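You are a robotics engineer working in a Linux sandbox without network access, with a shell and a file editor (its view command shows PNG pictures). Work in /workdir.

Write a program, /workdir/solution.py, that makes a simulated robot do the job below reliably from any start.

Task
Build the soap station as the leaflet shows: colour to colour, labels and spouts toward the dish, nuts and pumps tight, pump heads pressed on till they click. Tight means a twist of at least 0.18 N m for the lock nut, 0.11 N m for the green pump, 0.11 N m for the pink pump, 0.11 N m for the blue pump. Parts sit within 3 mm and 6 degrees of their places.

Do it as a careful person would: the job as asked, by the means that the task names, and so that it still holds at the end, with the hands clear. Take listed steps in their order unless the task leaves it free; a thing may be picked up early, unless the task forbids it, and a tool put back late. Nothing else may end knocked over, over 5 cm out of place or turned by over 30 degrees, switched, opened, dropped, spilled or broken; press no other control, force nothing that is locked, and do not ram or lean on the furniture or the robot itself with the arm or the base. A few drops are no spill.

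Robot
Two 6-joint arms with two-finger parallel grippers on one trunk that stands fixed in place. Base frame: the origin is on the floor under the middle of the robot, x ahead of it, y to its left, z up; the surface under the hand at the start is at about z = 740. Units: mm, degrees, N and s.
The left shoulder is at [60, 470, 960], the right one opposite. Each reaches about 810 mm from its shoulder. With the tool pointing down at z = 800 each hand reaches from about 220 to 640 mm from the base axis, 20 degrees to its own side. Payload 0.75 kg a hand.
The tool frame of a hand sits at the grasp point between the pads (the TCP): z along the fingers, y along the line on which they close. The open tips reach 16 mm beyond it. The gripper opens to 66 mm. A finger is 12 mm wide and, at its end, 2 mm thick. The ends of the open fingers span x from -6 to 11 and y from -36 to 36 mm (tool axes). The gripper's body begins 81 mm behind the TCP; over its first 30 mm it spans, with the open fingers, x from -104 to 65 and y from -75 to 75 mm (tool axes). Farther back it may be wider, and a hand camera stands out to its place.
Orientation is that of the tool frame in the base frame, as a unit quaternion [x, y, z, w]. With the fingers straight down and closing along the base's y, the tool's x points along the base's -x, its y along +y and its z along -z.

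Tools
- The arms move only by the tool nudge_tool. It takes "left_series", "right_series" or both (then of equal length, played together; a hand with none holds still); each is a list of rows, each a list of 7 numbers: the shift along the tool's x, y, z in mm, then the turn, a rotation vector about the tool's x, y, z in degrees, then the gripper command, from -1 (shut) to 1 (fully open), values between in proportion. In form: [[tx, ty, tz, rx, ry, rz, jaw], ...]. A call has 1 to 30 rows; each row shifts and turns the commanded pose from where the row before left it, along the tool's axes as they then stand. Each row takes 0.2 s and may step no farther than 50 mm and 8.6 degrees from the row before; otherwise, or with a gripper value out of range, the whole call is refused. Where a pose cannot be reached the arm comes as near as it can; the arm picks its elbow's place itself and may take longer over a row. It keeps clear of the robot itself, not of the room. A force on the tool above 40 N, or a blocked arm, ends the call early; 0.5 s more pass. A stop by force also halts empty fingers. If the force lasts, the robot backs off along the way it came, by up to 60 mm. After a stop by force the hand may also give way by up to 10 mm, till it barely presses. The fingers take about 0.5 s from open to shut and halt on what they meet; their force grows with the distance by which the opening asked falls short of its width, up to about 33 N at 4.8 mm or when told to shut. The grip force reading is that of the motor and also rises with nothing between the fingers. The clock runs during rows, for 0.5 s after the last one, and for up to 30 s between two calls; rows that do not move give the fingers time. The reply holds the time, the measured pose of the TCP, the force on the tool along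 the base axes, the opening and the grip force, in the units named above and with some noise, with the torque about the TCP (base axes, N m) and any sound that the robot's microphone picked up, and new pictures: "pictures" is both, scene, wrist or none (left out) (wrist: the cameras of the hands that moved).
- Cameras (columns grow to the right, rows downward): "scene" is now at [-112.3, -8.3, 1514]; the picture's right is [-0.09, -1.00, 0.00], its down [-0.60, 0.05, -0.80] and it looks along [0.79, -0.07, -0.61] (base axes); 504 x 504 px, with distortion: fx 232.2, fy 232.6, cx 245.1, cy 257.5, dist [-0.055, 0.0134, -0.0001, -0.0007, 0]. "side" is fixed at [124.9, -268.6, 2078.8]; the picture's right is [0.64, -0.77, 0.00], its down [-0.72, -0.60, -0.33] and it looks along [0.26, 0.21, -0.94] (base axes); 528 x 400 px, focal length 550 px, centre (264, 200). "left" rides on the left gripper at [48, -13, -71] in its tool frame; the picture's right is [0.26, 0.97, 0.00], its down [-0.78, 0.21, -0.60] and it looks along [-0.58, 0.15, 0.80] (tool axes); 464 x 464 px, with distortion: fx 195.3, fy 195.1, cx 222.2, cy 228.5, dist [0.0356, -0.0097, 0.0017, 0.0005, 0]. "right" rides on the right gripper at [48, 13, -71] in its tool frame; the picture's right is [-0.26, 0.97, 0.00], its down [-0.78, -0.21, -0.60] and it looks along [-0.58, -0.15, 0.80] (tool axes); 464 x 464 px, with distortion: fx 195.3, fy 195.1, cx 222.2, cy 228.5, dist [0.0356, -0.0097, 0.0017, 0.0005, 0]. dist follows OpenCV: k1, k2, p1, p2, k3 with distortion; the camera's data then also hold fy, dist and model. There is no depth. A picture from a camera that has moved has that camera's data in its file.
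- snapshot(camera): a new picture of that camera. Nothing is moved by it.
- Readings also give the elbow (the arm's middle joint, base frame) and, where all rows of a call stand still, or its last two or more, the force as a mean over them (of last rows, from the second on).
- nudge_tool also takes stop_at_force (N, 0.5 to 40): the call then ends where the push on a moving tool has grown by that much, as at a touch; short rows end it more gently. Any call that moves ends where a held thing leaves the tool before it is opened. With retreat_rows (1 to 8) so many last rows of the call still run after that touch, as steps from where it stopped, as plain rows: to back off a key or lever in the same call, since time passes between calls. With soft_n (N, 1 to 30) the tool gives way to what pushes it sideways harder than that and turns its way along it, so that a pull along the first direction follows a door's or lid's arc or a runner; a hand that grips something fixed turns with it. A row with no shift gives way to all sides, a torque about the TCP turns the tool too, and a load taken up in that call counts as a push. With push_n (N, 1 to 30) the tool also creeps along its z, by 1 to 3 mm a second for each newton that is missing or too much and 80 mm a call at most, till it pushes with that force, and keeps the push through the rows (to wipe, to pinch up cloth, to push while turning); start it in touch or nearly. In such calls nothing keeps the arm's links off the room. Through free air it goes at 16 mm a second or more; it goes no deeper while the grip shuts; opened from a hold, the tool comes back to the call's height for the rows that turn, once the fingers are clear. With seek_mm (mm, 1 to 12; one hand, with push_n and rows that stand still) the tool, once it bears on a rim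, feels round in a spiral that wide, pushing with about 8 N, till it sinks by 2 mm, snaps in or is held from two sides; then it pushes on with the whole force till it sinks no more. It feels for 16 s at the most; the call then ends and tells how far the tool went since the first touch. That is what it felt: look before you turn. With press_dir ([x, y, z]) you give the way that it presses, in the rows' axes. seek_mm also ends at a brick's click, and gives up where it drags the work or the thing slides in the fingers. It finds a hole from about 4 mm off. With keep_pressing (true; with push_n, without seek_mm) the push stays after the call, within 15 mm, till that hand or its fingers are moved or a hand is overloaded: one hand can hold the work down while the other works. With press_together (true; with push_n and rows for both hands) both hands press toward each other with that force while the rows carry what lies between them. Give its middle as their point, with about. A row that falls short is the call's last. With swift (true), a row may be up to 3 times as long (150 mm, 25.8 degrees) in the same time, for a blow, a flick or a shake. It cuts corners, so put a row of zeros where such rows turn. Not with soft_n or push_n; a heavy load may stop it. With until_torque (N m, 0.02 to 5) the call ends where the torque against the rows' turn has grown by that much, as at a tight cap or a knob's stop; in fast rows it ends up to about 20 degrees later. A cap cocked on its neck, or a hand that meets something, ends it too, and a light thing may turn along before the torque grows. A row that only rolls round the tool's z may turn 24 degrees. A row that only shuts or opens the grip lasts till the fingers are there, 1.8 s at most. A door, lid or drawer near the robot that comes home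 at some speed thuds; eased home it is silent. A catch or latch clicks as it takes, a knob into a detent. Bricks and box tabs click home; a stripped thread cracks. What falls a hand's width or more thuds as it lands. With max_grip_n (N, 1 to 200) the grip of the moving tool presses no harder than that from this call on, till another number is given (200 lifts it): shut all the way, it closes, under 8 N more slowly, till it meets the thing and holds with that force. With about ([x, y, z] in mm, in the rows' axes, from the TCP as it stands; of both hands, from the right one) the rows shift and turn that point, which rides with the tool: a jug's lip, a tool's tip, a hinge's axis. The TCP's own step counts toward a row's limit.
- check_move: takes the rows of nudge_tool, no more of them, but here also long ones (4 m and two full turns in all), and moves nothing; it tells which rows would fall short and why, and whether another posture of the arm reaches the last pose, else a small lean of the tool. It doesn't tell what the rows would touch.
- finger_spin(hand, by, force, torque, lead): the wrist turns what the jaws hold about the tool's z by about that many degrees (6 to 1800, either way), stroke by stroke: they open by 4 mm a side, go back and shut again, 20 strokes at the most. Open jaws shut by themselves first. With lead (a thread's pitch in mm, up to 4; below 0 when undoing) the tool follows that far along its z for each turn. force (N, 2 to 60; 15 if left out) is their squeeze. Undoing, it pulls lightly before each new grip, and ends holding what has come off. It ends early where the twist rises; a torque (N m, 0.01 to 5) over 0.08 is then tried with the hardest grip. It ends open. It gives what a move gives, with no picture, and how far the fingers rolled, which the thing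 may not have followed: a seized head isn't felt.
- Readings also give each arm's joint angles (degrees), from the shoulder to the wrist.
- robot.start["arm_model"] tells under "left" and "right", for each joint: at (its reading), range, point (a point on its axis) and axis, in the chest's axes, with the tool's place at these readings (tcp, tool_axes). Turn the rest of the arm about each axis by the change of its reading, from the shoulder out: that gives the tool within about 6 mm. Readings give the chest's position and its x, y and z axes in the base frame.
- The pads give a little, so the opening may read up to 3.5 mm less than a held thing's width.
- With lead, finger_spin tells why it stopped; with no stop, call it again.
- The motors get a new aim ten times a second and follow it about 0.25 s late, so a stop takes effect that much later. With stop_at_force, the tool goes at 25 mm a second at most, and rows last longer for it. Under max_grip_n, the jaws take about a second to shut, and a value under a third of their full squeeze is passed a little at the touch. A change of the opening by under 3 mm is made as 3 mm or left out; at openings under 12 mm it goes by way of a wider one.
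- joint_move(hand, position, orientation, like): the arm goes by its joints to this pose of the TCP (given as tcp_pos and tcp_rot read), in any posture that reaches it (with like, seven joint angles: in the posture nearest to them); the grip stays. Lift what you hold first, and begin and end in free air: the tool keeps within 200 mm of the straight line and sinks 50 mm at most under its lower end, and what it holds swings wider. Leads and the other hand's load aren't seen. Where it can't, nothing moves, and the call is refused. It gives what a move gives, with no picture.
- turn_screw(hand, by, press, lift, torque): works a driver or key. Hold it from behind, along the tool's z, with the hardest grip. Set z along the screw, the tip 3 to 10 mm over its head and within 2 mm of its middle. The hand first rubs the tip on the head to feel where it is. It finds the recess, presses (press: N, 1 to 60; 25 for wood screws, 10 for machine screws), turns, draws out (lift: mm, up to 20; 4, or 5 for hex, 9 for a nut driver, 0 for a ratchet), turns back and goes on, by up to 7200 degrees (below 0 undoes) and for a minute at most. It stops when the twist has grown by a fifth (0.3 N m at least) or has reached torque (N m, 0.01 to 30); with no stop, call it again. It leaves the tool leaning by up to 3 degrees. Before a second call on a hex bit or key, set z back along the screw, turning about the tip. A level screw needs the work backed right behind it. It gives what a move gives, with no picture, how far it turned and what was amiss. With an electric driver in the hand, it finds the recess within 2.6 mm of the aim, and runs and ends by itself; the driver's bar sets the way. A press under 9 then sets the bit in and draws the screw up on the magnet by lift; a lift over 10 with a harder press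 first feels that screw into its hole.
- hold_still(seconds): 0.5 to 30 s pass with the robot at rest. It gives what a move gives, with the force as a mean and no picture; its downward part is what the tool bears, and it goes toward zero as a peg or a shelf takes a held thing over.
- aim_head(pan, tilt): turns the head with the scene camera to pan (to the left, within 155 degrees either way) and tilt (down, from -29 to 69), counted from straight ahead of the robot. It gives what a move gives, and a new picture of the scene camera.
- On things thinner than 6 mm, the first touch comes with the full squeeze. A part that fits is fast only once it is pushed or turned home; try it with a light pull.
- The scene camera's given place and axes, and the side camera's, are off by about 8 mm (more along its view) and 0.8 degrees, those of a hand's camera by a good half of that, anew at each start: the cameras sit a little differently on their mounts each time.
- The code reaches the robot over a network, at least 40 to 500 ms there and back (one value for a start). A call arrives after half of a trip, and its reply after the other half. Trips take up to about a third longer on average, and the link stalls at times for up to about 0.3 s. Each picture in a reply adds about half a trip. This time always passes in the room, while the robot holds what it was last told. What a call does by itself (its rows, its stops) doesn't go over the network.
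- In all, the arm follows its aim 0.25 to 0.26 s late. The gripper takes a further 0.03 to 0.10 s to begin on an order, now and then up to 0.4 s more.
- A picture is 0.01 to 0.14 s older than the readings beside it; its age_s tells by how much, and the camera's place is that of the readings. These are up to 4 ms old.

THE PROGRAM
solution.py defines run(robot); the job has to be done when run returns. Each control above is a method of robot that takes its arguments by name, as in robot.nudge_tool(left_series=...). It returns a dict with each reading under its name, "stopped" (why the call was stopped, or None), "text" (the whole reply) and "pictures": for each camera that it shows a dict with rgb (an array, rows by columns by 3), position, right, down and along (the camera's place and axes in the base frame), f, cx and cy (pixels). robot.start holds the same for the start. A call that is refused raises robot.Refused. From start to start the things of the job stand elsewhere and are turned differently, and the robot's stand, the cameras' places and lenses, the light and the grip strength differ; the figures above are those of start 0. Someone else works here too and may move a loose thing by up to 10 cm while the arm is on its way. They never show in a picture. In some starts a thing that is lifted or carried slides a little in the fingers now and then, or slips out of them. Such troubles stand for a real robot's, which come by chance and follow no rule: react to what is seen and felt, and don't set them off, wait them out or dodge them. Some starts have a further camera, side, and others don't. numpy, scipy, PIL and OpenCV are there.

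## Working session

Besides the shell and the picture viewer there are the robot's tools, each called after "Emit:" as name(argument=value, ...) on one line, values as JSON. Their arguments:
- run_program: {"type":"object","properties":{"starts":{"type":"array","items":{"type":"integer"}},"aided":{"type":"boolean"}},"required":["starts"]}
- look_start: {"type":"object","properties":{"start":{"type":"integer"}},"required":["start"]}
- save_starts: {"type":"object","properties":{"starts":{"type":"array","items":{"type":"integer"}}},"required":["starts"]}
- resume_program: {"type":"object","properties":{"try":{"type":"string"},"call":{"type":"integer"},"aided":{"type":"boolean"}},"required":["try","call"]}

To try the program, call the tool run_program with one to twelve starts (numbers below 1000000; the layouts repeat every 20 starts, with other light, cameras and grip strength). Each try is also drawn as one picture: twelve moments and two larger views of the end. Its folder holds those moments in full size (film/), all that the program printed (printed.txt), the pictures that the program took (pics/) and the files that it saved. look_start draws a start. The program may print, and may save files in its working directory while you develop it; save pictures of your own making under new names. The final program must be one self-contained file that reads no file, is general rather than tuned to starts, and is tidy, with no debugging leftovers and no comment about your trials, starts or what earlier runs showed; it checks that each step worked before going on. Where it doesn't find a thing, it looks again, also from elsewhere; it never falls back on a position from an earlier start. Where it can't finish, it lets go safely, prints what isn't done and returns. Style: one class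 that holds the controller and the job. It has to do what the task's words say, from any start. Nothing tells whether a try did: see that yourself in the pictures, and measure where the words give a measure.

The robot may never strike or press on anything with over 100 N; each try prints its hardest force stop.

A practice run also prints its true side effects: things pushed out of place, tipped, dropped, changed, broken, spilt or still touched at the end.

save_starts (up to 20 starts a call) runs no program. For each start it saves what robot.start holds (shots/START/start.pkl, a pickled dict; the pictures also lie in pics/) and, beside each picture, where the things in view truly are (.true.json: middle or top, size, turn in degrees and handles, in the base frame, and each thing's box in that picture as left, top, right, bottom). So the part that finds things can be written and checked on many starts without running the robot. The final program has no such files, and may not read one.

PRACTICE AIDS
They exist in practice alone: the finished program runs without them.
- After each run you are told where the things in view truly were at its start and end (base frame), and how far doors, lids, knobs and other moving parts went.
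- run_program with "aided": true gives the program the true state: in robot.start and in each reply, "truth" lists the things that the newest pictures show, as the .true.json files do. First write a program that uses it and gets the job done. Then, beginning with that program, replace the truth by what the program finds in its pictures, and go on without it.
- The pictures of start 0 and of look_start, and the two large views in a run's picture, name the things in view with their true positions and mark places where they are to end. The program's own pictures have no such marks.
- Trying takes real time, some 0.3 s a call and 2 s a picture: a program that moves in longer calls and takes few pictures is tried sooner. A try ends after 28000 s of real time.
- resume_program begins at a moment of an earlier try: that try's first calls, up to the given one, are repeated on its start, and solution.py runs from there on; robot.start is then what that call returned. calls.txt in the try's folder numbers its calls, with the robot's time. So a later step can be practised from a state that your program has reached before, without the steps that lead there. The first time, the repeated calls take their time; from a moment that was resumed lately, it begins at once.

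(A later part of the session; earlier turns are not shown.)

```bash
cd /workdir && cat src/e_core.py
```

```text
class Trouble(Exception):
    """A step did not work."""


class SoapStation:
    """Keeps an estimate of the arms' errors and of where the things are, moves the arms, and does the job."""

    # ------------------------------------------------------------ the estimate

    def __init__(self, robot):
        self.robot, self.things, self.rng = robot, {}, np.random.default_rng(0)
        self.floor = TABLE + TALLEST
        self.cov = np.zeros((0, 0))
        self.jitter = self.reserve(np.zeros(6))
        self.arms = [self.make_arm(name, side) for name, side in (('left', 1), ('right', -1))]
        self.read(robot.start)
        for arm in self.arms:
            arm.aim = arm.q - sag(arm.q)

    def reserve(self, sigmas):
        """Makes room in the covariance for further unknowns, and tells their indices."""
        first = len(self.cov)
        self.cov = np.pad(self.cov, (0, len(sigmas)))
        self.cov[first:, first:] = np.diag(np.square(sigmas))
        return np.arange(first, len(self.cov))

    def make_arm(self, name, side):
        start = self.robot.start
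        shoulder = np.array([60.0, 470.0 * side, 0]) + start['chest position']
        sigmas = np.array(ARM_ERRORS)
        if side > 0:
            sigmas[[12, 13, 17]] = 0  # the left shoulder fixes the frame in which things are told
        return Record(name=name, side=side, shoulder=shoulder, base=shift(*shoulder), offset=np.zeros(6),
                      mount=inv(self.tcp(start, name)) @ make_view(start['pictures'][name]).pose,
                      slot=self.reserve(sigmas), lead=np.zeros(6), jaw=1.0, held=None)

    def add_thing(self, name, model, pose, sigmas):
        if name not in self.things:
            kind = next((KINDS[word] for word in name.split() if word in KINDS), None)
            self.things[name] = Record(name=name, model=model, kind=kind, slot=self.reserve(np.zeros(6)),
                                       seat=None, turned=0.0, twist=0.0, clicked=False)
        self.assume(self.things[name], None, pose, sigmas)
        return self.things[name]

    def assume(self, thing, parent, pose, sigmas, about=np.eye(4)):
        """Starts afresh on where a thing is: at this pose, in the frame of a parent thing, a hand or the base."""
        thing.parent, thing.pose = parent, pose
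        self.renew(thing.slot, 0)
        self.cov[np.ix_(thing.slot, thing.slot)] = spread(sigmas, about)

    def renew(self, slot, sigmas):
        self.cov[slot, :] = self.cov[:, slot] = 0
        self.cov[slot, slot] = np.square(sigmas)

    def loosen(self, slot, sigmas):
        self.cov[slot, slot] += np.square(sigmas)

    def pose_of(self, item):
        """The true pose of a thing or of an arm's tool."""
        if item is None:
            return np.eye(4)
        if hasattr(item, 'shoulder'):
            return self.tool_at(item, item.q)
        return self.pose_of(item.parent) @ item.pose

    @staticmethod
    def tool_at(arm, q):
        return arm.base @ forward(ORIGIN, q + arm.offset)

    @staticmethod
    def joints_for(arm, tool):
        return inverse(ORIGIN, inv(arm.base) @ tool) - arm.offset

    def dependence(self, item):
        """The small motions of a thing or tool, in the base frame, that a unit of each unknown makes."""
        if item is None:
            return np.zeros((6, len(self.cov)))
        if hasattr(item, 'shoulder'):
            h = self.dependence(None)
            h[:, item.slot[:6]] = adjoint(item.base) @ jacobian(ORIGIN, item.q + item.offset)
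            h[:, item.slot[12:]] = adjoint(item.base)
            h[:, self.jitter] = adjoint(self.pose_of(item))
        else:
            h = self.dependence(item.parent)
            h[:, item.slot] = adjoint(self.pose_of(item))
        return h

    def match(self, view, model, pose, dependence, behind=(), doubt=0.0):
        """Fits a model, expected at pose, to a hand's picture; doubt is a further covariance of that pose."""
        arm = view.arm
        camera = self.pose_of(arm) @ arm.mount
        h = dependence - self.dependence(arm)
        h[:, arm.slot[6:12]] -= adjoint(camera)
        h = adjoint(inv(pose)) @ h
        expected, cov = inv(camera) @ pose, h @ self.cov @ h.T + spread((0.15,) * 6) + doubt
        fit = fit_pose(view, model, expected, cov, [(other, inv(camera) @ at) for other, at in behind])
        fit.h, fit.prior, fit.away = h, cov, untwist(inv(expected) @ fit.pose)
        return fit

    def absorb(self, fit, least):
        """Corrects the estimate by a fit, if that is convincing."""
        fit.good = fit.share >= least and fit.count >= 14 and fit.off < 6
        if fit.good:
            gain = self.cov @ fit.h.T @ inv(np.eye(6) + fit.info @ (fit.prior + spread((0.02 * norm(fit.away),) * 6)))
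            self.correct(gain @ (fit.info @ fit.away + fit.pull))
            self.cov -= gain @ fit.info @ fit.h @ self.cov
            self.cov = (self.cov + self.cov.T) / 2
        return fit

    def correct(self, change):
        for arm in self.arms:
            arm.offset = arm.offset + change[arm.slot[:6]]
            arm.mount = arm.mount @ twist(change[arm.slot[6:12]])
            arm.base = arm.base @ twist(change[arm.slot[12:]])
        for thing in self.things.values():
            thing.pose = thing.pose @ twist(change[thing.slot])

    def see(self, view, thing, least=0.5):
        """Measures a thing in the newest picture, allowing that it has slid if it then fits clearly better."""
        behind = [(other.model, self.pose_of(other)) for other in self.things.values() if other is not thing]
        known = view, thing.model, self.pose_of(thing), self.dependence(thing), behind
        fit = self.match(*known)
        if fit.share < 0.8 or fit.off > 4:
            doubt = self.slack(thing)
            slid = self.match(*known, doubt)
            if slid.share > least + 0.1 and slid.count > 1.15 * fit.count * (fit.off < 4) + 8:
                self.cov[np.ix_(thing.slot, thing.slot)] += doubt
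                fit = slid
        return self.absorb(fit, least)

    def slack(self, thing):
        """The covariance of the ways in which a thing may have slid: in the fingers, on its seat or on the table."""
        if hasattr(thing.parent, 'shoulder'):
            return spread((3, 0.3, 3, 1, 5, 2), inv(thing.pose) @ shift(z=10))
        if thing.parent is not None:
            return spread((0.3, 0.3, 3, 0.3, 0.3, 0) if thing.kind.twist else (1.5, 1.5, 3, 2, 2, 3))
        return spread((5, 5, 0.5, 0.3, 0.3, 4), frame(thing.pose[:3, :3].T))

    def see_fingers(self, view):
        """Measures where the camera sits on the hand, from the outline of the empty fingers."""
        arm, bare = view.arm, Record(**{**vars(view), 'covered': 0 * view.covered})
        parts = fingers_at(arm.width)
        edges = [np.c_[place(pose, model.edges[:, :3]), model.edges[:, 3:]] for model, pose in parts]
        both = shape(edges, [box((0, 1), (0, 1), (100, 101))])
        fit = self.absorb(self.match(bare, both, self.pose_of(arm), self.dependence(arm)), 0.6)
        self.cover(view)
        return fit

    def cover(self, view):
        """Marks the part of a hand's picture that its fingers hide."""
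        height, width = view.covered.shape
        uv = np.stack(np.meshgrid(np.arange(1.5, width, 4), np.arange(1.5, height, 4)), -1)
        ends, mask = 150 * rays(view, uv), False
        for model, pose in fingers_at(view.arm.width):
            camera = inv(pose) @ view.arm.mount
            mask = mask | hidden(model.planes, place(camera, ends), camera[:3, 3], 1.5)
        view.covered = cv2.resize(mask.reshape(uv.shape[:2]).astype(np.float32), (width, height))

    # ------------------------------------------------------------ moving

    @staticmethod
    def tcp(reply, name):
        return frame(Rotation.from_quat(reply[name + '_tcp_rot']).as_matrix(), reply[name + '_tcp_pos'])

    def read(self, reply):
        for arm in self.arms:
            arm.q = inverse(arm.shoulder, self.tcp(reply, arm.name))
            arm.width = reply[arm.name + '_grip_width']
        self.reply = reply

    def play(self, arm, aims, look=False, **options):
        """Sends the arm's aim through these joint angles, one a row, and returns a picture if asked to look."""
        rows, at = [], forward(ORIGIN, arm.aim)
        for aim in [*aims, aims[-1]]:
            goal = forward(ORIGIN, aim)
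            step = untwist(inv(at) @ goal)
            count = int(max(norm(step[:3]) / 49, norm(step[3:]) / 8.5)) + 1
            for left in range(count, 0, -1):
                step = untwist(inv(at) @ goal) / left
                rows.append([*map(float, step), arm.jaw])
                at = at @ twist(step)
        arm.aim = aims[-1]
        for first in range(0, len(rows), 30):
            view = self.nudge(arm, rows[first:first + 30], look and first + 30 >= len(rows), **options)
            if self.reply['stopped']:
                arm.aim, arm.lead = arm.q, np.zeros(6)
                if not options:
                    raise Trouble(f'the {arm.name} arm was stopped: {self.reply["stopped"]}')
                break
        return view

    def nudge(self, arm, rows, look, **options):
        self.read(self.robot.nudge_tool(**{arm.name + '_series': rows}, pictures='wrist' if look else 'none', **options))
        if not look:
            return None
        view = make_view(self.reply['pictures'][arm.name])
        view.arm, view.q = arm, arm.q
        self.cover(view)
        self.renew(self.jitter, (0.2, 0.2, 0.2, 0.08, 0.08, 0.08))
        self.loosen(arm.slot[:6], 0.015)
        return view

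    def follow(self, arm, path, look=False, push=None, **options):
        """Moves through joint angles, each aim leading its joint by the friction. With push (N), it expects contact."""
        aims, aim, last, moved = [], arm.aim, arm.q, np.zeros(6, bool)
        for q in path:
            moving = np.abs(q - last) > 0.04
            last = np.where(moving, q, last)
            arm.lead = np.where(moving, np.sign(q - (path[len(aims) - 1] if aims else arm.q)), arm.lead)
            moved |= moving
            aim = np.where(moved, last - sag(q) + arm.lead * friction(q), aim)
            aims.append(aim)
        if push is not None:
            strain = self.strain(arm, path[-1], push)
            aims += [aim + strain * share for share in eased(norm(push) / 3)]
        view = self.play(arm, aims, look, **options)
        if push is None:
            rest, band = arm.q - sag(arm.q), friction(arm.q)
            arm.aim = np.where(moved, 0.3 * arm.aim + 0.7 * (rest + arm.lead * band), np.clip(arm.aim, rest - band, rest + band))
        return view

    def strain(self, arm, q, force):
        """The lead of the aims that makes the tool push with this force."""
        motion = adjoint(inv(shift(*self.tool_at(arm, q)[:3, 3])) @ arm.base) @ jacobian(ORIGIN, q + arm.offset)
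        return motion[:3].T @ force / STIFFNESS

    def line(self, arm, start, goal, pace=25.0):
        """The joint angles along a straight way, at pace mm a row."""
        step = untwist(inv(start) @ goal)
        shares = eased(max(norm(step[:3]) / pace, norm(step[3:]) / min(7, pace / 2)))
        return [self.joints_for(arm, start @ twist(step * share)) for share in shares]

    def swing(self, arm, start, goal, pace):
        """The joint angles along an even way between two postures."""
        tools = [forward(ORIGIN, start + (goal - start) * share) for share in np.linspace(0, 1, 7)]
        steps = np.array([untwist(inv(a) @ b) for a, b in zip(tools, tools[1:])])
        rows = 6 * max(norm(steps[:, :3], axis=1).max() / pace, norm(steps[:, 3:], axis=1).max() / 8)
        return [start + (goal - start) * share for share in eased(rows)]

    def slide(self, arm, goal, pace=25.0, **options):
        return self.follow(arm, self.line(arm, self.pose_of(arm), goal, pace), **options)

    def relax(self, arm):
        """Takes the strain off the joints, so that the hand stays where it is when it lets go."""
        arm.lead = np.zeros(6)
        self.play(arm, [arm.aim + (arm.q - sag(arm.q) - arm.aim) * share for share in (0.4, 0.8, 1)])

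    def look(self, arm):
        return self.play(arm, [arm.aim], look=True)

    def set_jaws(self, arm, width, look=False, **options):
        arm.jaw = float(np.clip(width / 33 - 1, -1, 1))
        return self.play(arm, [arm.aim], look, **options)

    # ------------------------------------------------------------ keeping clear

    def obstacles(self, *but):
        return np.vstack([place(self.pose_of(thing), thing.model.skin) for thing in self.things.values()
                          if all(thing is not other for other in but)] + [np.zeros((0, 3))])

    def clearance(self, arm, q, points, width, load=None, limit=20.0):
        """The least distance, up to limit, of hand, forearm and load (model, pose in the hand) from points and table."""
        frames = [arm.base @ link for link in links(ORIGIN, q + arm.offset)]
        bodies = [(model, frames[6] @ pose) for model, pose in fingers_at(width) + [(PALM, np.eye(4))] + ([load] if load else [])]
        lowest = min(place(pose, model.corners)[:, 2].min() for model, pose in bodies)
        return gap_to(points, bodies + [(FOREARM_BODY, frames[3])], min(limit, lowest - self.floor))

    def raised(self, arm, q, level):
        """A posture with the tool as at q but no lower than level, drawn toward the shoulder as far as need be."""
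        tool = self.tool_at(arm, q)
        tool[2, 3] = max(tool[2, 3], level)
        inward = unit((arm.shoulder - tool[:3, 3]) * (1, 1, 0))
        for pull in range(0, 200, 10):
            above = self.joints_for(arm, shift(*inward * pull) @ tool)
            if above[2] > min(q[2], 32) - 0.1:
                break
        above[5] = q[5] + wrap(above[5] - q[5])
        return np.clip(above, np.minimum(q, JOINT_LOW), np.maximum(q, JOINT_HIGH))

    def travel(self, arm, goal, look=False, margin=14.0):
        """Goes to a tool pose in free air, by the lowest way that keeps clear of everything."""
        end = self.joints_for(arm, goal)
        load = (arm.held.model, arm.held.pose) if arm.held else None
        points, width = self.obstacles(arm.held), arm.width if arm.held else max(arm.width, 33 * (arm.jaw + 1))
        ends = [(self.tool_at(arm, q)[:3, 3], self.clearance(arm, q, points, width, load)) for q in (arm.q, end)]

        def spare(q):
            at = self.tool_at(arm, q)[:3, 3]
            needed = min(margin, *(gap - 1.5 + 0.15 * norm(at - point) for point, gap in ends))
            return self.clearance(arm, q, points, width, load, margin) - needed

        best = None
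        for level in (0, 800, 830, 860, 890, 920, 950, 980, 1010, 1050):
            stops = [arm.q, self.raised(arm, arm.q, level), self.raised(arm, end, level), end]
            legs = [(a, b) for a, b in zip(stops, stops[1:]) if np.abs(a - b).max() > 0.05] or [(arm.q, end)]
            least = min(spare(q) for a, b in legs for q in self.swing(arm, a, b, 14))
            if best is None or least > best[0]:
                best = least, legs
            if least >= 0:
                break
        if best[0] < -margin / 2:
            raise Trouble(f'the {arm.name} arm has no clear way')
        path = [q for a, b in best[1] for q in self.swing(arm, a, b, 30 if arm.held else 44)]
        return self.follow(arm, path, look)

    def park(self, arm):
        self.travel(arm, pointing(arm.shoulder + (250, 40 * arm.side, 70), 0))

    def viewpoint(self, arm, target, distance, yaw, tilt, lean=0.0):
        """The tool pose from which the hand's camera shows a point in the free part of its picture."""
        tool = pointing(ORIGIN, yaw, tilt, lean)
        return shift(*target - place(tool, arm.mount[:3, 3] + distance * unit((-0.33, 0.08 * arm.side, 0.94)))) @ tool
```

```bash
cd /workdir && cat src/f_handle.py src/g_fasten.py
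```

```text
    # ------------------------------------------------------------ choosing a grip

    def awkwardness(self, arm, tools, lift):
        """For an array of tool poses: how hard it is to be there and lift mm higher, with the jaws level."""
        cost = np.maximum(*(effort(self.joints_for(arm, shift(z=z) @ tools)) for z in (0, lift)))
        return np.where((np.abs(tools[..., 2, 1]) < 0.25) & (tools[..., 2, 2] < -0.6), cost, np.inf)

    def crowding(self, arm, tool, width, points):
        """How near the hand comes to other things on its way down to a tool pose."""
        gap = min(self.clearance(arm, self.joints_for(arm, shift(z=z) @ tool), points, width + 8, limit=6) for z in (0, 15, 40))
        return np.inf if gap < 0 else 3 * (1 - gap / 6) ** 2

    @staticmethod
    def headroom(thing):
        """How high over its seat a thing is brought before it goes in."""
        return thing.kind.entry + 20 - thing.model.corners[:, 2].min()

    def plan(self, thing, start, goals, arms, choice=None):
        """The best arm, grip and goal for taking a thing from the start pose to one of the goals."""
        kind, points, known = thing.kind, self.obstacles(thing), {}
        choice = choice or kind.grips
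        poses, own = np.array([grip.pose for grip in choice]), np.array([grip.cost for grip in choice])
        costs = np.array([own + self.awkwardness(arm, start @ poses, kind.lift)
                          + self.awkwardness(arm, np.array(goals)[:, None] @ poses, self.headroom(thing)) for arm in arms])
        best = Record(cost=np.inf)
        for index in np.argsort(costs, None):
            a, s, g = np.unravel_index(index, costs.shape)
            cost = costs[a, s, g]
            if cost >= best.cost:
                break
            for tool in (start @ poses[g], goals[s] @ poses[g]):
                key = a, (tool.round(2) + 0.0).tobytes()
                if key not in known and cost < best.cost:
                    known[key] = self.crowding(arms[a], tool, choice[g].width, points)
                cost += known.get(key, 0)
            if cost < best.cost:
                best = Record(cost=cost, arm=arms[a], grip=choice[g], goal=goals[s])
        return best

    # ------------------------------------------------------------ taking and putting

    def miss(self, arm, goal):
        """How far the fingertips, or the foot of what they hold, lie to the side of where they would at goal."""
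        points = np.array([(0, -20, TIP), (0, 20, TIP)])
        if arm.held:
            corners = arm.held.model.corners
            points = place(arm.held.pose, corners[corners[:, 2] < corners[:, 2].min() + 1])
        return norm((place(self.pose_of(arm), points) - place(goal, points))[:, :2], axis=1).max()

    def trim(self, arm, goal, point):
        """The joint angles that take out a small error at a point of the tool with the wrist alone."""
        tool = self.pose_of(arm)
        there = shift(*-place(tool, point))
        motion = adjoint(there @ arm.base) @ jacobian(ORIGIN, arm.q + arm.offset)
        error = untwist(there @ goal @ inv(there @ tool))
        rows = np.diag([1, 1, 0, 0.3, 0.3, 1])
        return arm.q + np.r_[0, 0, 0, np.linalg.lstsq(rows @ motion[:, 3:], rows @ error, rcond=None)[0]]

    def steer(self, arm, goal, watch, point=TIP * Z, tolerance=0.6, tries=4):
        """Brings the tool to goal(), which follows the estimate, looking at the watched things after each move."""
        for _ in range(tries):
            error = untwist(inv(self.pose_of(arm) @ shift(*point)) @ goal() @ shift(*point))
            if norm(error[:3]) > 2.5 or norm(error[3:]) > 1.5:
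                self.slide(arm, goal(), 15)
            view = self.follow(arm, [self.trim(arm, goal(), point)], look=True)
            fits = [self.see(view, thing) for thing in watch]
            if self.miss(arm, goal()) < tolerance:
                break
        return fits

    def lower(self, arm, depth, pace=6.0, push=None):
        """Goes straight down, and tells how far it fell short."""
        goal = shift(z=-depth) @ self.pose_of(arm)
        self.slide(arm, goal, pace, push=None if push is None else -push * Z)
        return self.pose_of(arm)[2, 3] - goal[2, 3]

    def grasp(self, arm, thing, grip):
        """Grips a thing where it is, and tells its pose in the hand."""
        def above(height):
            return shift(z=height) @ self.pose_of(thing) @ grip.pose

        def height():
            return self.pose_of(arm)[2, 3] - above(0)[2, 3]

        tip, points = place(above(0), TIP * Z), self.obstacles()
        clear = np.clip(points[norm((points - tip)[:, :2], axis=1) < 45, 2].max() - tip[2] + 8, 20, 90)
        arm.jaw = float(min((grip.width + 20) / 33 - 1, 1))
        view = self.travel(arm, above(clear + 25), look=True)
        if not self.see(view, thing).good:
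            raise Trouble(f'the {thing.name} is not where it was')
        self.steer(arm, lambda: above(clear), [thing], tolerance=1.5)
        points = self.obstacles(thing)
        spare = self.clearance(arm, self.joints_for(arm, above(0)), points, grip.width, limit=14)
        self.set_jaws(arm, grip.width + np.clip(1.3 * spare, 7, 18))
        self.steer(arm, lambda: above(0), [thing], tolerance=1.0, tries=2)
        if abs(height()) > 1:
            self.lower(arm, height())
        self.set_jaws(arm, 0)
        note('gripped', thing.name, arm.width, 'of', grip.width, untwist(inv(self.pose_of(arm)) @ above(0)))
        if not -4.5 < arm.width - grip.width < 2:
            raise Trouble(f'the {thing.name} is not in the fingers')
        slip = untwist(inv(self.pose_of(arm)) @ above(0)) * (1, 0, 1, 0, 1, 0)
        return twist(slip) @ inv(grip.pose)

    def take(self, arm, thing, grip):
        self.assume(thing, arm, self.grasp(arm, thing, grip), (0.5, 0.3, 0.4, 0.6, 0.8, 1.2), grip.pose)
        self.loosen(arm.slot[:6], 0.05)
        arm.held = thing

    def release(self, arm, parent, pose, sigmas):
        """Opens the fingers and draws the hand up, clear of the thing."""
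        thing = arm.held
        self.assume(thing, parent, pose, sigmas)
        arm.held = None
        self.set_jaws(arm, arm.width + 12)
        return self.slide(arm, shift(z=40) @ self.pose_of(arm), 12, look=True)

    def sink(self, arm, goal, point, depth):
        """One step down that may meet something, the wrist first taking out the sideways error."""
        trimmed = self.trim(arm, goal, point)
        below = self.tool_at(arm, trimmed)
        below[2, 3] = self.pose_of(arm)[2, 3] - depth
        self.follow(arm, [trimmed, *self.line(arm, self.tool_at(arm, trimmed), below, 3)], push=ORIGIN)

    def seek(self, arm):
        """Lets the hand feel round for the opening."""
        down = [float(v) for v in inv(self.pose_of(arm))[:3, :3] @ -Z]
        self.play(arm, [arm.aim], push_n=5, seek_mm=4, press_dir=down)
        self.relax(arm)

    def insert(self, arm, above, watch):
        """Sets the held thing into its opening; above(height) is the tool's pose with it that high over its seat."""
        thing, kind = arm.held, arm.held.kind
        foot, inside = thing.pose[:3, 3], max(kind.entry - 9, (kind.entry + 3 * kind.rest) / 4)

        def height():
            return place(self.pose_of(arm), foot)[2] - place(above(0), foot)[2]

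        for attempt in range(8):
            aside = shift(*heading(137 * attempt) * 0.25 * attempt)
            self.steer(arm, lambda: aside @ above(kind.entry + 4), [*watch, thing], foot, tries=3)
            note('hover', self.off_seat(thing))
            stalls = 0
            while stalls < 3 and height() > inside:
                before = height()
                self.sink(arm, aside @ above(before), foot, 3.5)
                stalls += before - height() < 1.2
                note('sunk', self.off_seat(thing))
            if height() > inside and kind.rest and attempt:
                self.seek(arm)
                note('sought', self.off_seat(thing))
            if height() <= inside + 1:
                self.lower(arm, height() - kind.rest, 5, 2)
                note('down', self.off_seat(thing))
                return
            self.lower(arm, height() - kind.entry - 8)
        raise Trouble(f'the {thing.name} does not go in')
    # ------------------------------------------------------------ screwing and pressing

    def accesses(self, points, action):
        """The ways in which the fingertips may come down on each of these points, tilted away from a shoulder."""
        most, usual = (6, 3) if action == 'screw' else (30, 15)
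        for arm, tilt in itertools.product(self.arms, np.linspace(0, most, 5)):
            outward = np.tile(np.eye(4), (len(points), 1, 1))
            outward[:, :3, :3] = Rotation.from_rotvec(np.outer(bearing((points - arm.shoulder).T) * RAD, Z)).as_matrix()
            outward[:, :3, 3] = points
            tools = outward @ pointing(ORIGIN, 0, tilt) @ shift(z=-TIP)
            yield Record(arm=arm, tilt=tilt, tools=tools, cost=self.awkwardness(arm, tools, 10) + (tilt / usual) ** 2)

    def access(self, point, action):
        """The best arm for working down on a point, and its tool's pose, told from that point."""
        way = min(self.accesses(point[None], action), key=lambda way: way.cost[0])
        if way.cost[0] == np.inf:
            raise Trouble('no arm reaches that far')
        self.make_room(way.arm)
        return way.arm, shift(*-point) @ way.tools[0]

    def roll(self, arm, angle, step=24.0, look=False, **options):
        """Turns the last joint alone; tells the torque that it then bears, and whether it was stopped."""
        count, aim = int(abs(angle) / step) + 1, arm.aim + angle * np.eye(6)[5]
        view = self.nudge(arm, [[0, 0, 0, 0, 0, float(angle / count), arm.jaw]] * count, look, **options)
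        torque = -np.dot(self.reply[arm.name + '_ft_torque'], self.tcp(self.reply, arm.name)[:3, 2])
        stopped, arm.aim = self.reply['stopped'], arm.q if self.reply['stopped'] else aim
        if stopped:
            view = self.play(arm, [np.r_[aim[:5], arm.q[5]]], look)
        note('roll', arm.q[5].round(1), 'torque %.3f' % torque, arm.width)
        return Record(torque=torque * np.sign(angle), stopped=stopped, view=view)

    def screw(self, thing):
        """Runs a nut or pump down its thread by strokes of the wrist, and tightens it."""
        stand, kind = self.things['stand'], thing.kind
        arm, tool = self.access(place(self.pose_of(stand), (*thing.seat[:2, 3], BAR_TOP)), 'screw')
        width, watch, frictions, push = kind.grips[0].width, [stand, self.things['bar'], thing], [0.11], 0

        def goal(height=0.0):
            axis = place(self.pose_of(stand), (*thing.pose[:2, 3], BAR_TOP + 12))
            pose = shift(*axis + height * Z) @ tool @ shift(z=8.5 - 0.25 * angle_between(tool[:3, 2], -Z))
            return pose @ turn(Z, -STROKE / 2 - self.joints_for(arm, pose)[5])

        arm.jaw = (width + 13) / 33 - 1
        self.watch(self.travel(arm, goal(55), look=True), *watch)
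        self.steer(arm, lambda: goal(32), watch, tolerance=1.5)
        for stroke in range(14):
            self.steer(arm, goal, watch, 8 * Z, tolerance=1.0, tries=3)
            self.level(arm, goal()[2, 3])
            self.set_jaws(arm, 0)
            note('stroke', stroke, arm.name, 'left', self.off_seat(thing)[:3], untwist(inv(goal()) @ self.pose_of(arm)), arm.width)
            if abs(arm.width - width + 1) > 3:
                raise Trouble(f'the {thing.name} is not in the fingers')
            if push:
                self.follow(arm, [arm.q], push=-push * Z)
            yaw = yaw_of(self.pose_of(stand))
            if self.run_down(arm, thing):
                thing.twist = max(thing.twist, self.tighten(arm, thing, np.mean(frictions)))
            if push:
                self.relax(arm)
            self.set_jaws(arm, width + 13)
            thing.seated = thing.twist > 0.6 * kind.twist
            self.loosen(thing.slot, (0, 0, 1.5, 0, 0, 0))
            thing.pose[2, 3] = thing.seat[2, 3] + kind.rest * max(1 - thing.turned / kind.travel, 0) * (not thing.seated)
            if thing.twist > kind.twist + 0.06:
                self.watch(self.slide(arm, shift(z=40) @ self.pose_of(arm), 12, look=True), *watch)
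                return
            back = self.roll(arm, -STROKE / 2 - arm.q[5], look=True)
            frictions.append(back.torque)
            self.watch(back.view, stand)
            if abs(wrap(yaw_of(self.pose_of(stand)) - yaw)) > 4:
                push = min(push + 5, 10)
        raise Trouble(f'the {thing.name} does not get tight')

    def run_down(self, arm, thing):
        """One stroke, slow and watched where the thread may end; tells whether it met resistance."""
        stand = self.things['stand']
        yaw = yaw_of(self.pose_of(stand))
        while arm.q[5] < STROKE / 2 - 30:
            free, left, before = 0.8 * thing.kind.travel - thing.turned, STROKE / 2 - arm.q[5], arm.q[5]
            if free > 60:
                turned = self.roll(arm, min(free, left), 24, until_torque=0.07)
            else:
                turned = self.roll(arm, min(75, left), 10, look=True, until_torque=0.07)
                if not self.see(turned.view, stand).good or abs(wrap(yaw_of(self.pose_of(stand)) - yaw)) > 4:
                    turned.stopped = True
            thing.turned += arm.q[5] - before
            if turned.stopped:
                return True
        return False

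    def tighten(self, arm, thing, friction):
        """Turns on by small steps until the twist has clearly passed the one asked for, and tells the twist reached."""
        twists, best = [], 0.0
        while len(twists) < 9 and best <= thing.kind.twist + 0.08 and arm.q[5] < JOINT_HIGH[5] and arm.width > 15:
            twists.append(self.roll(arm, 3).torque - friction)
            best = max(best, sum(twists[-3:]) / 3)
        note('twist', thing.name, best)
        return best

    def level(self, arm, height):
        """Brings the tool to within a little of a height."""
        for _ in range(3):
            excess = self.pose_of(arm)[2, 3] - height
            if -1.5 < excess < 2.5:
                break
            self.lower(arm, excess - 0.5)

    def press(self, thing):
        """Presses a head onto its pump with the shut fingers, until it clicks."""
        stand = self.things['stand']
        watch = stand, self.things['bar'], thing

        def top():
            return place(self.pose_of(thing), thing.model.corners[:, 2].max() * Z)

        arm, tool = self.access(top(), 'press')
        arm.jaw = -1.0
        self.watch(self.travel(arm, shift(*top() + 30 * Z) @ tool, look=True), *watch)
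        self.steer(arm, lambda: shift(*top() + 5 * Z) @ tool, watch, tolerance=1.0)
        self.lower(arm, place(self.pose_of(arm), TIP * Z)[2] - top()[2], 3, 2)
        aim, force = arm.aim, 0
        while not thing.clicked and force < 36 and not self.reply['stopped']:
            force += 4
            self.play(arm, [aim + self.strain(arm, arm.q, -share * Z) for share in (force - 2, force)], max_grip_n=200)
            thing.clicked = any(word in self.reply.get('heard', '') for word in ('snap', 'click'))
            note('press', force, place(inv(self.pose_of(stand)), place(self.pose_of(arm), TIP * Z)), self.reply[arm.name + '_force'])
        self.relax(arm)
        thing.pose[2, 3] -= thing.kind.rest * thing.clicked
        self.watch(self.slide(arm, shift(z=30) @ self.pose_of(arm), 8, look=True), *watch)
        if not thing.clicked:
            raise Trouble(f'the {thing.name} does not click')
```

```bash
cd /workdir && cat src/g_stand.py src/g_survey.py src/h_job.py dev_tail.py x10.py x9.py sv.py
```

```text
    # ------------------------------------------------------------ bringing the stand within reach

    def on_stand(self):
        return [thing for thing in self.things.values() if thing.parent is self.things['stand']]

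    def free_for_stand(self, poses, gap):
        """Which of these poses leave the stand on the table between the trays, and gap mm from everything."""
        stand = self.things['stand']
        points = np.unique((self.obstacles(stand, *self.on_stand())[:, :2] / 4).round(), axis=0) * 4
        free = []
        for pose in poses:
            near = points[(np.abs(points - pose[:2, 3]) < 150).all(1)]
            outside = np.abs((near - pose[:2, 3]) @ pose[:2, :2]) - STAND_HALF
            free.append((outside.max(1) > gap).all() and pose[0, 3] - np.abs(pose[0, :2]) @ STAND_HALF > self.front - 1)
        return np.array(free)

    def stand_places(self):
        low, high = (self.things[side + ' tray'].pose[1, 3] for side in ('right', 'left'))
        poses = np.array([upright(self.front + depth + np.abs(heading(yaw)[:2]) @ STAND_HALF, y, TABLE, yaw)
                          for yaw in range(0, 360, 15) for depth in (3, 20, 45, 75, 110) for y in np.arange(low + 180, high - 180, 9)])
        return poses[self.free_for_stand(poses, 9)]

    def reach_costs(self, step, poses):
        """How hard a step is with the stand at each of these poses."""
        thing, seats = self.things[step.name], poses @ step.seat
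        if step.action != 'put':
            return np.min([way.cost for way in self.accesses(seats[:, :3, 3], step.action)], 0)
        choice, start = thing.kind.grips, self.pose_of(thing)
        tools, tilts = np.array([grip.pose for grip in choice]), np.array([grip.tilt for grip in choice])
        costs = np.full(len(poses), np.inf)
        for arm in self.arms:
            taking = [grip.cost for grip in choice] + self.awkwardness(arm, start @ tools, thing.kind.lift)
            if thing.model.period == 0:
                taking = np.array([taking[tilts == tilt].min() for tilt in tilts])
            for g in np.flatnonzero(taking < 7):
                for yaw in (0, 180) if thing.model.period == 180 else (0,):
                    putting = self.awkwardness(arm, seats @ turn(Z, yaw) @ tools[g], self.headroom(thing))
                    costs = np.minimum(costs, taking[g] + putting)
        return costs

    def best_place(self, steps):
        """Where the stand should be for the first of these steps, so that it is moved seldom, and early; None: here."""
        poses = np.array([self.pose_of(self.things['stand']), *self.places])
        brink = 0.2 * (poses[:, 0, 3] - np.abs(poses[:, 0, :2]) @ STAND_HALF < self.front + 10)
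        total, moving = np.zeros(len(poses)), 0.0
        for later, step in enumerate(reversed(steps)):
            if step.costs is None:
                step.costs = self.reach_costs(step, self.places)
            costs = np.r_[np.inf if step.stuck else self.reach_costs(step, poses[:1]), step.costs + 0.05]
            total = np.minimum(costs + brink, 1000) + np.minimum(total, total.min() + moving)
            moving = 9 - 0.1 * later - 3 * (step.name == 'dish')
        total += moving * (np.arange(len(poses)) > 0) + norm(poses[:, :2, 0] - poses[0, :2, 0], axis=1)
        return poses[total.argmin()] if total.argmin() else None

    def stand_route(self, start, goal):
        """Poses along a way on the table, turning the stand where there is room for it."""
        middle = np.mean([self.things[side + ' tray'].pose[1, 3] for side in ('right', 'left')])
        turning = wrap(yaw_of(goal) - yaw_of(start))
        (x, y), (to_x, to_y), routes = start[:2, 3], goal[:2, 3], []
        for bend in [[]] + [[(self.front + 140, middle + aside, share) for share in (0, 1)] for aside in (0, -12, 12)]:
            stops = np.array([(x, y, 0), *bend, (to_x, to_y, 1)]) * (1, 1, turning) + (0, 0, yaw_of(start))
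            ways = [np.linspace(a, b, int(norm((b - a) / (9, 9, 4))) + 2)[1:] for a, b in zip(stops, stops[1:])]
            poses = np.array([upright(a, b, TABLE, yaw) for a, b, yaw in np.vstack(ways)])
            routes.append((np.sum(~self.free_for_stand(poses, 3)), len(poses), poses))
        return min(routes, key=lambda route: route[:2])[2]

    def stand_grips(self):
        middle = self.things['pink bottle']
        if middle.parent is None:
            return grips(59.7, 20, LENGTHWISE, (0, ROW)) + [
                grip for x in (-28.5, 28.5) for grip in grips(11.1, 18, (-90, 90), (x, ROW), cost=0.3)]
        return grips(43.7, 74, LENGTHWISE, middle.pose[:2, 3])

    def drag_stand(self, goal):
        """Slides the stand over the table to a pose, gripping anew where an arm can follow no farther."""
        stand = self.things['stand']
        for _ in range(5):
            start = self.pose_of(stand)
            if norm(place(start, stand.model.corners) - place(goal, stand.model.corners), axis=1).max() < 9:
                return
            route, points, best = self.stand_route(start, goal), self.obstacles(), Record(cost=np.inf)
            for arm, grip in itertools.product(self.arms, self.stand_grips()):
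                costs = np.maximum.accumulate(self.awkwardness(arm, np.array([start, *route]) @ grip.pose, 0))[1:]
                count = np.sum(costs < 6)
                cost = grip.cost + costs[count - 1] + (len(route) - count) + 6 * (count < len(route)) if count else np.inf
                if cost < best.cost:
                    cost += self.crowding(arm, start @ grip.pose, grip.width, points)
                if cost < best.cost:
                    best = Record(cost=cost, arm=arm, grip=grip, route=route[:count])
            if best.cost == np.inf:
                break
            arm = best.arm
            note('drag', arm.name, best.grip.tilt, best.grip.width, len(best.route), 'of', len(route), untwist(start), untwist(goal))
            self.make_room(arm)
            hold = inv(self.grasp(arm, stand, best.grip))
            self.follow(arm, [self.joints_for(arm, pose @ hold) for pose in best.route])
            last, lead = best.route[-1] @ hold, ORIGIN
            for _ in range(5):
                lag = (last - self.pose_of(arm))[:3, 3] * (1, 1, 0)
                note('lag', lag)
                if norm(lag) < 3:
                    break
                lead = lead + 0.7 * lag
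                self.follow(arm, [self.joints_for(arm, shift(*lead) @ last)], push=ORIGIN)
            self.relax(arm)
            end = self.pose_of(arm) @ inv(hold)
            self.assume(stand, None, upright(*end[:2, 3], TABLE, yaw_of(end)), (4, 4, 0.3, 0.1, 0.1, 3))
            self.set_jaws(arm, arm.width + 12)
            self.see(self.slide(arm, shift(z=70) @ self.pose_of(arm), 12, look=True), stand)
            self.inspect(stand)
            note('dragged', untwist(self.pose_of(stand)))

    def inspect(self, thing):
        pass
    # ------------------------------------------------------------ looking round

    def look_round(self, arm, target, count, distances=(250, 330)):
        """Yields pictures of a point, taken from well-spread places and with the wrist in many postures."""
        points, postures, marks = self.obstacles(arm.held), [], []
        for _ in range(600):
            yaw, tilt, lean = bearing(target - arm.shoulder) + self.rng.uniform(-160, 160), *self.rng.uniform((-25, -22), (35, 22))
            tool = self.viewpoint(arm, target, self.rng.uniform(*distances), yaw, tilt, lean)
            q = self.joints_for(arm, tool)
            if effort(q) < 2.5 and self.clearance(arm, q, points, 66, None, 25) >= 25:
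                postures.append(q)
                marks.append(np.r_[place(tool, arm.mount[:3, 3]) / 60, q[3:] / (40, 40, 120)])
            if len(postures) >= 12 * count:
                break
        chosen, gaps = [], -np.array([effort(q) for q in postures])
        while len(chosen) < min(count, len(postures)):
            chosen.append(gaps.argmax())
            gaps = norm(np.array(marks)[:, None] - np.array(marks)[chosen], axis=2).min(1)
        arm.jaw = arm.jaw if arm.held else 1.0
        for q in sorted((postures[k] for k in chosen), key=lambda q: -q[5] * np.sign(arm.q[5])):
            yield self.travel(arm, self.tool_at(arm, q), look=True)
    # ------------------------------------------------------------ the job

    def watch(self, view, *things):
        return [self.see(view, thing) for thing in things]

    def make_room(self, arm):
        for other in self.arms:
            if other is not arm and norm(self.pose_of(other)[:2, 3] - other.shoulder[:2]) > 300:
                self.park(other)

    def off_seat(self, thing):
        return untwist(inv(self.pose_of(self.things['stand']) @ thing.seat) @ self.pose_of(thing))

    def put(self, thing, seat, hosts):
        """Carries a thing to its seat on the stand."""
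        stand, kind = self.things['stand'], thing.kind
        seats = [seat @ turn(Z, yaw) for yaw in range(0, 360, thing.model.period or 15)]
        way = self.plan(thing, self.pose_of(thing), [self.pose_of(stand) @ seat for seat in seats], self.arms)
        arm, thing.seat = way.arm, inv(self.pose_of(stand)) @ way.goal
        note('plan', thing.name, way.cost, arm.name, way.grip.tilt)
        self.make_room(arm)
        self.take(arm, thing, way.grip)

        def above(height):
            offsets = [place(host.pose, host.model.corners[:, 2].max() * Z) - host.seat[:3, 3] for host in hosts]
            aside = np.mean(offsets or [ORIGIN], 0) * (1, 1, 0)
            return shift(z=height) @ self.pose_of(stand) @ shift(*aside) @ thing.seat @ inv(thing.pose)

        tube = -thing.model.corners[:, 2].min()
        self.see(self.slide(arm, shift(z=kind.lift) @ self.pose_of(arm), 12, look=True), thing)
        self.watch(self.travel(arm, above(kind.entry + tube + 22), look=True), stand, *hosts, thing)
        if tube > 1:
            self.steer(arm, lambda: above(kind.entry + tube + 8), [stand, *hosts, thing], place(thing.pose, -tube * Z), 2)
            self.watch(self.slide(arm, above(kind.entry + tube - 25), 8, look=True), stand, *hosts, thing)
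        self.insert(arm, above, [stand, *hosts])
        if kind.twist:
            pose, sigmas = inv(self.pose_of(stand)) @ above(kind.rest) @ thing.pose, (0.4, 0.4, 2, 0.5, 0.5, 0.5)
        else:
            pose, sigmas = inv(self.pose_of(stand)) @ self.pose_of(thing), (1, 1, 1, 1, 1, 2)
        self.watch(self.release(arm, stand, pose, sigmas), stand, thing)
        thing.turned = 0.0
        note('left', self.off_seat(thing))

    def do(self, steps):
        step, thing = steps[0], self.things[steps[0].name]
        goal = self.best_place(steps)
        if goal is not None:
            self.drag_stand(goal)
        if step.action == 'put':
            self.put(thing, step.seat, [self.things[name] for name in step.hosts])
        elif step.action == 'screw':
            self.screw(thing)
        else:
            self.press(thing)


# ======================================================================== development harness
import pickle, time, traceback, base64, zlib
np.set_printoptions(precision=2, suppress=True, linewidth=200)
NAMES = {'soap station stand': 'stand', 'drip dish': 'dish', 'drip grid': 'grid', 'lock bar': 'bar', 'pump bottle tray': 'left tray',
         'soap stand tray': 'right tray', 'soap station leaflet': 'leaflet', 'lock nut': 'nut'}
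for _c in COLOURS:
    NAMES.update({_c + ' pump bottle': _c + ' bottle', _c + ' pump': _c + ' pump', _c + ' pump head': _c + ' head'})
LOG = Record(calls=[], fits=[], lines=[], shots=0, t=0.0, states={}, truth={}, quiet=True)


def note(*words):
    LOG.lines.append('%3d %6.1f ' % (len(LOG.calls), LOG.t) + ' '.join(str(w) for w in words))
    if not LOG.quiet:
        print(LOG.lines[-1])


class Logged:
    def __init__(self, robot):
        self.robot, self.Refused, self.start = robot, robot.Refused, robot.start
        LOG.start = {k: v for k, v in robot.start.items()}

    def __getattr__(self, name):
        def call(**args):
            try:
                r = getattr(self.robot, name)(**args)
            except self.Refused as e:
                LOG.calls.append((name, args, str(e))); note('REFUSED', name, e); raise
            light = {k: v for k, v in r.items() if k != 'pictures'}
            light['pictures'] = {c: {**{k: v for k, v in p.items() if k != 'rgb'}, 'sum': int(np.asarray(p['rgb']).sum())} for c, p in r.get('pictures', {}).items()}
            LOG.calls.append((name, args, light)); LOG.t = r.get('time_s', LOG.t)
            if r.get('stopped'): note('STOPPED', name, r['stopped'])
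            known = ('time_s', 'left_', 'right_', 'head pan', 'chest', 'head pan', 'left joints', 'right joints', 'truth', 'text', 'pictures', 'stopped')
            extra = {k: v for k, v in r.items() if not k.startswith(known)}
            if extra: note(name, extra)
            return r
        return call


def true_pose(t):
    name = NAMES[t['name']]
    pose = upright(*t['centre'][:2], t['foot_top_z'][0], t['yaw'])
    if name.endswith('pump'): pose = pose @ shift(z=70)
    if name.endswith('head'): pose = pose @ shift(y=21.5)
    if name.endswith('tray'): pose = pose @ turn(Z, 90)
    return pose


WALL = shape([np.zeros((0, 21))], [box((0, 4), (-400, 500), (0, 270))])


class Dev(SoapStation):
    def match(self, view, model, pose, dependence, behind=(), doubt=0.0):
        fit = super().match(view, model, pose, dependence, behind, doubt)
        fit.name = next((n for n, t in self.things.items() if t.model is model and np.allclose(self.pose_of(t), pose)), 'fingers')
        fit.view, fit.expected, fit.wide = view, inv(self.pose_of(view.arm) @ view.arm.mount) @ pose, np.ndim(doubt) > 0
        return fit

    def absorb(self, fit, least):
        super().absorb(fit, least); view = fit.view
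        LOG.fits.append(dict(call=len(LOG.calls), name=fit.name, arm=view.arm.name, expected=fit.expected, pose=fit.pose, good=fit.good, cov=fit.cov,
                             width=view.arm.width, mount=view.arm.mount, cam=self.pose_of(view.arm) @ view.arm.mount, q=view.arm.q, share=fit.share,
                             world={n: self.pose_of(t) for n, t in self.things.items()}))
        if fit.count or fit.share: note('   fit', fit.name, ('SLID' if fit.wide else 'ok ') if fit.good else 'BAD', 'share %.2f n %d off %.1f' % (fit.share, fit.count, fit.off), fit.away.round(1))
        return fit

    def follow(self, arm, path, look=False, push=None, **options):
        q0, aim0 = arm.q, arm.aim
        view = super().follow(arm, path, look, push, **options)
        if getattr(LOG, 'moves', False): note('      want', path[-1] - q0, 'err', arm.q - path[-1], 'tcp', (self.tool_at(arm, arm.q) - self.tool_at(arm, path[-1]))[:3, 3].round(1))
        return view

    def checkpoint(self, label):
        state = {k: v for k, v in vars(self).items() if k not in ('robot', 'views', 'reply')}
        for t in self.things.values(): t.model = t.kind = None
        LOG.states[len(LOG.calls)] = pickle.dumps(state)
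        self.relink()
        note('=====', label)

    def restore(self, blob):
        vars(self).update(pickle.loads(blob))
        self.relink()

    def relink(self):
        for n, t in self.things.items(): t.model, t.kind = model_of(n), next((KINDS[w] for w in n.split() if w in KINDS), None)

    def obstacles(self, *but):
        wall = place(shift(self.things['left tray'].pose[0, 3] + 225, 0, TABLE), WALL.skin)
        return np.vstack([super().obstacles(*but), wall])

    def calibrate(s, n=6):
        rng = np.random.default_rng(0); T = s.things
        for a in s.arms:
            s.follow(a, s.swing(a, a.q, s.joints_for(a, pointing(a.shoulder + (250, 40 * a.side, 70), 0)), 44))
        for a in s.arms:
            target = T['stand'].pose[:3, 3] + (0, 0, 20); pts = s.obstacles(); Q = []
            for k in range(400):
                yaw = bearing(target - a.shoulder) + rng.uniform(-160, 160)
                q = s.joints_for(a, s.viewpoint(a, target, rng.uniform(250, 340), yaw, rng.uniform(-10, 35), rng.uniform(-18, 18)))
                if effort(q) < 2 and s.clearance(a, q, pts, 66, None, 40) >= 40: Q.append(q)
                if len(Q) == n: break
            Q.sort(key=lambda q: q[5] * (1 if a.q[5] < 0 else -1))
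            for q in Q:
                v = s.travel(a, s.tool_at(a, q), look=True); s.see_fingers(v); s.see(v, T['stand'], .6)
            s.park(a)

    def from_truth(self):
        truth = {}
        for t in self.robot.start['truth']: truth[NAMES[t['name']] + (' %d' % (1 + ('nut 1' in truth)) if t['name'] == 'lock nut' else '')] = true_pose(t)
        if 'right tray' not in truth: truth['right tray'] = truth['dish'] @ shift(50, -75, -4)
        if 'left tray' not in truth:
            c, dy = next((c, dy) for c, dy in (('pink', 74), ('green', 0), ('blue', -74)) if abs(truth[c + ' pump'][2, 3] - 818) < 2)
            truth['left tray'] = upright(*truth[c + ' pump'][:2, 3] + (36, dy), TABLE)
        for n, pose in truth.items():
            if n != 'leaflet': self.add_thing(n, model_of(n), pose, (1.5, 1.5, .3, .1, .1, 1.5) if n == 'stand' else (3, 3, .4, .2, .2, 3))


def run(robot):
    t0 = time.process_time()
    if STATE:
        job = Dev.__new__(Dev); job.robot, job.views = Logged(robot), []; LOG.calls += [('', {}, '')] * BASE
        job.restore(zlib.decompress(base64.b64decode(STATE))); job.read(robot.start)
    else:
        job = Dev(Logged(robot))
    try:
        experiment(job)
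    except Exception:
        note(traceback.format_exc()[-500:]); print(traceback.format_exc()[-150:])
    note('cpu %.0f' % (time.process_time() - t0))
    if LOG.quiet:
        pickle.dump(vars(LOG), open('log.pkl', 'wb')); open('trace.txt', 'w').write('\n'.join(LOG.lines) + '\n')
    return job
def experiment(s):
    s.from_truth(); T=s.things
    for a in s.arms:
        a.jaw=1.0; s.follow(a, s.swing(a, a.q, s.joints_for(a, pointing(a.shoulder + (250, 40 * a.side, 70), 0)), 44))
    s.read(s.robot.aim_head(pan=5,tilt=50))
    for n in list(T):
        if n not in ('stand','left tray','right tray'): del T[n]
        elif n!='stand': s.assume(T[n],None,T[n].pose,(8,8,.3,.1,.1,4))
    for a in s.arms:
        for v in s.look_round(a,T['stand'].pose[:3,3]+(0,0,20),6): s.see_fingers(v); s.see(v,T['stand'],.6)
        tray=T[a.name+' tray']; note('tray')
        for v in s.look_round(a,tray.pose[:3,3]+(0,0,25),5,(280,330)): s.see_fingers(v); s.see(v,T['stand'],.6); s.see(v,tray,.45)
        s.park(a)
    s.checkpoint('surveyed')
def experiment(s):
    T=s.things; st=T['stand']; a=s.arms[1]
    def tr(w):
        for x in s.reply.get('truth',[]):
            if x['name'] in ('green pump head','green pump','soap station stand'): note(w,x['name'],x['centre'],x['foot_top_z'],x['yaw'])
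    if s.k==11:
        s.steps=s.steps[:12]+s.steps[14:18]
    while s.k<14:
        s.do(s.steps[s.k:]); s.k+=1; s.checkpoint(s.steps[s.k-1].action+' '+s.steps[s.k-1].name); tr('truth')
from dev import *
STARTS=[101,102,103,106,108,110,111,113,116,119]
def survey(n):
    L=getlog(f'024_start{n}'); job=Dev(Record(start=L.start)); job.from_truth(); true={k:t.pose for k,t in job.things.items()}
    job.restore(L.states[max(L.states)]); job.robot=None
    views=list(views_of(L,job))
    for v in views: v.pose=job.tool_at(v.arm,v.q)@v.arm.mount
    scene=make_view(picture(L,3,'scene'))
    return Record(job=job,views=views,scene=scene,true=true,L=L)
if __name__=='__main__':
    S=[survey(n) for n in (101,108,113,119)]
    sheet('a',[cv2.resize(s.scene.rgb[60:330,70:430].astype('uint8'),None,fx=2,fy=2,interpolation=cv2.INTER_CUBIC) for s in S],2,1)
    sheet('b',[v.rgb.astype('uint8') for s in (S[0],S[1],S[3]) for v in s.views[6:11]],5,.75)
```

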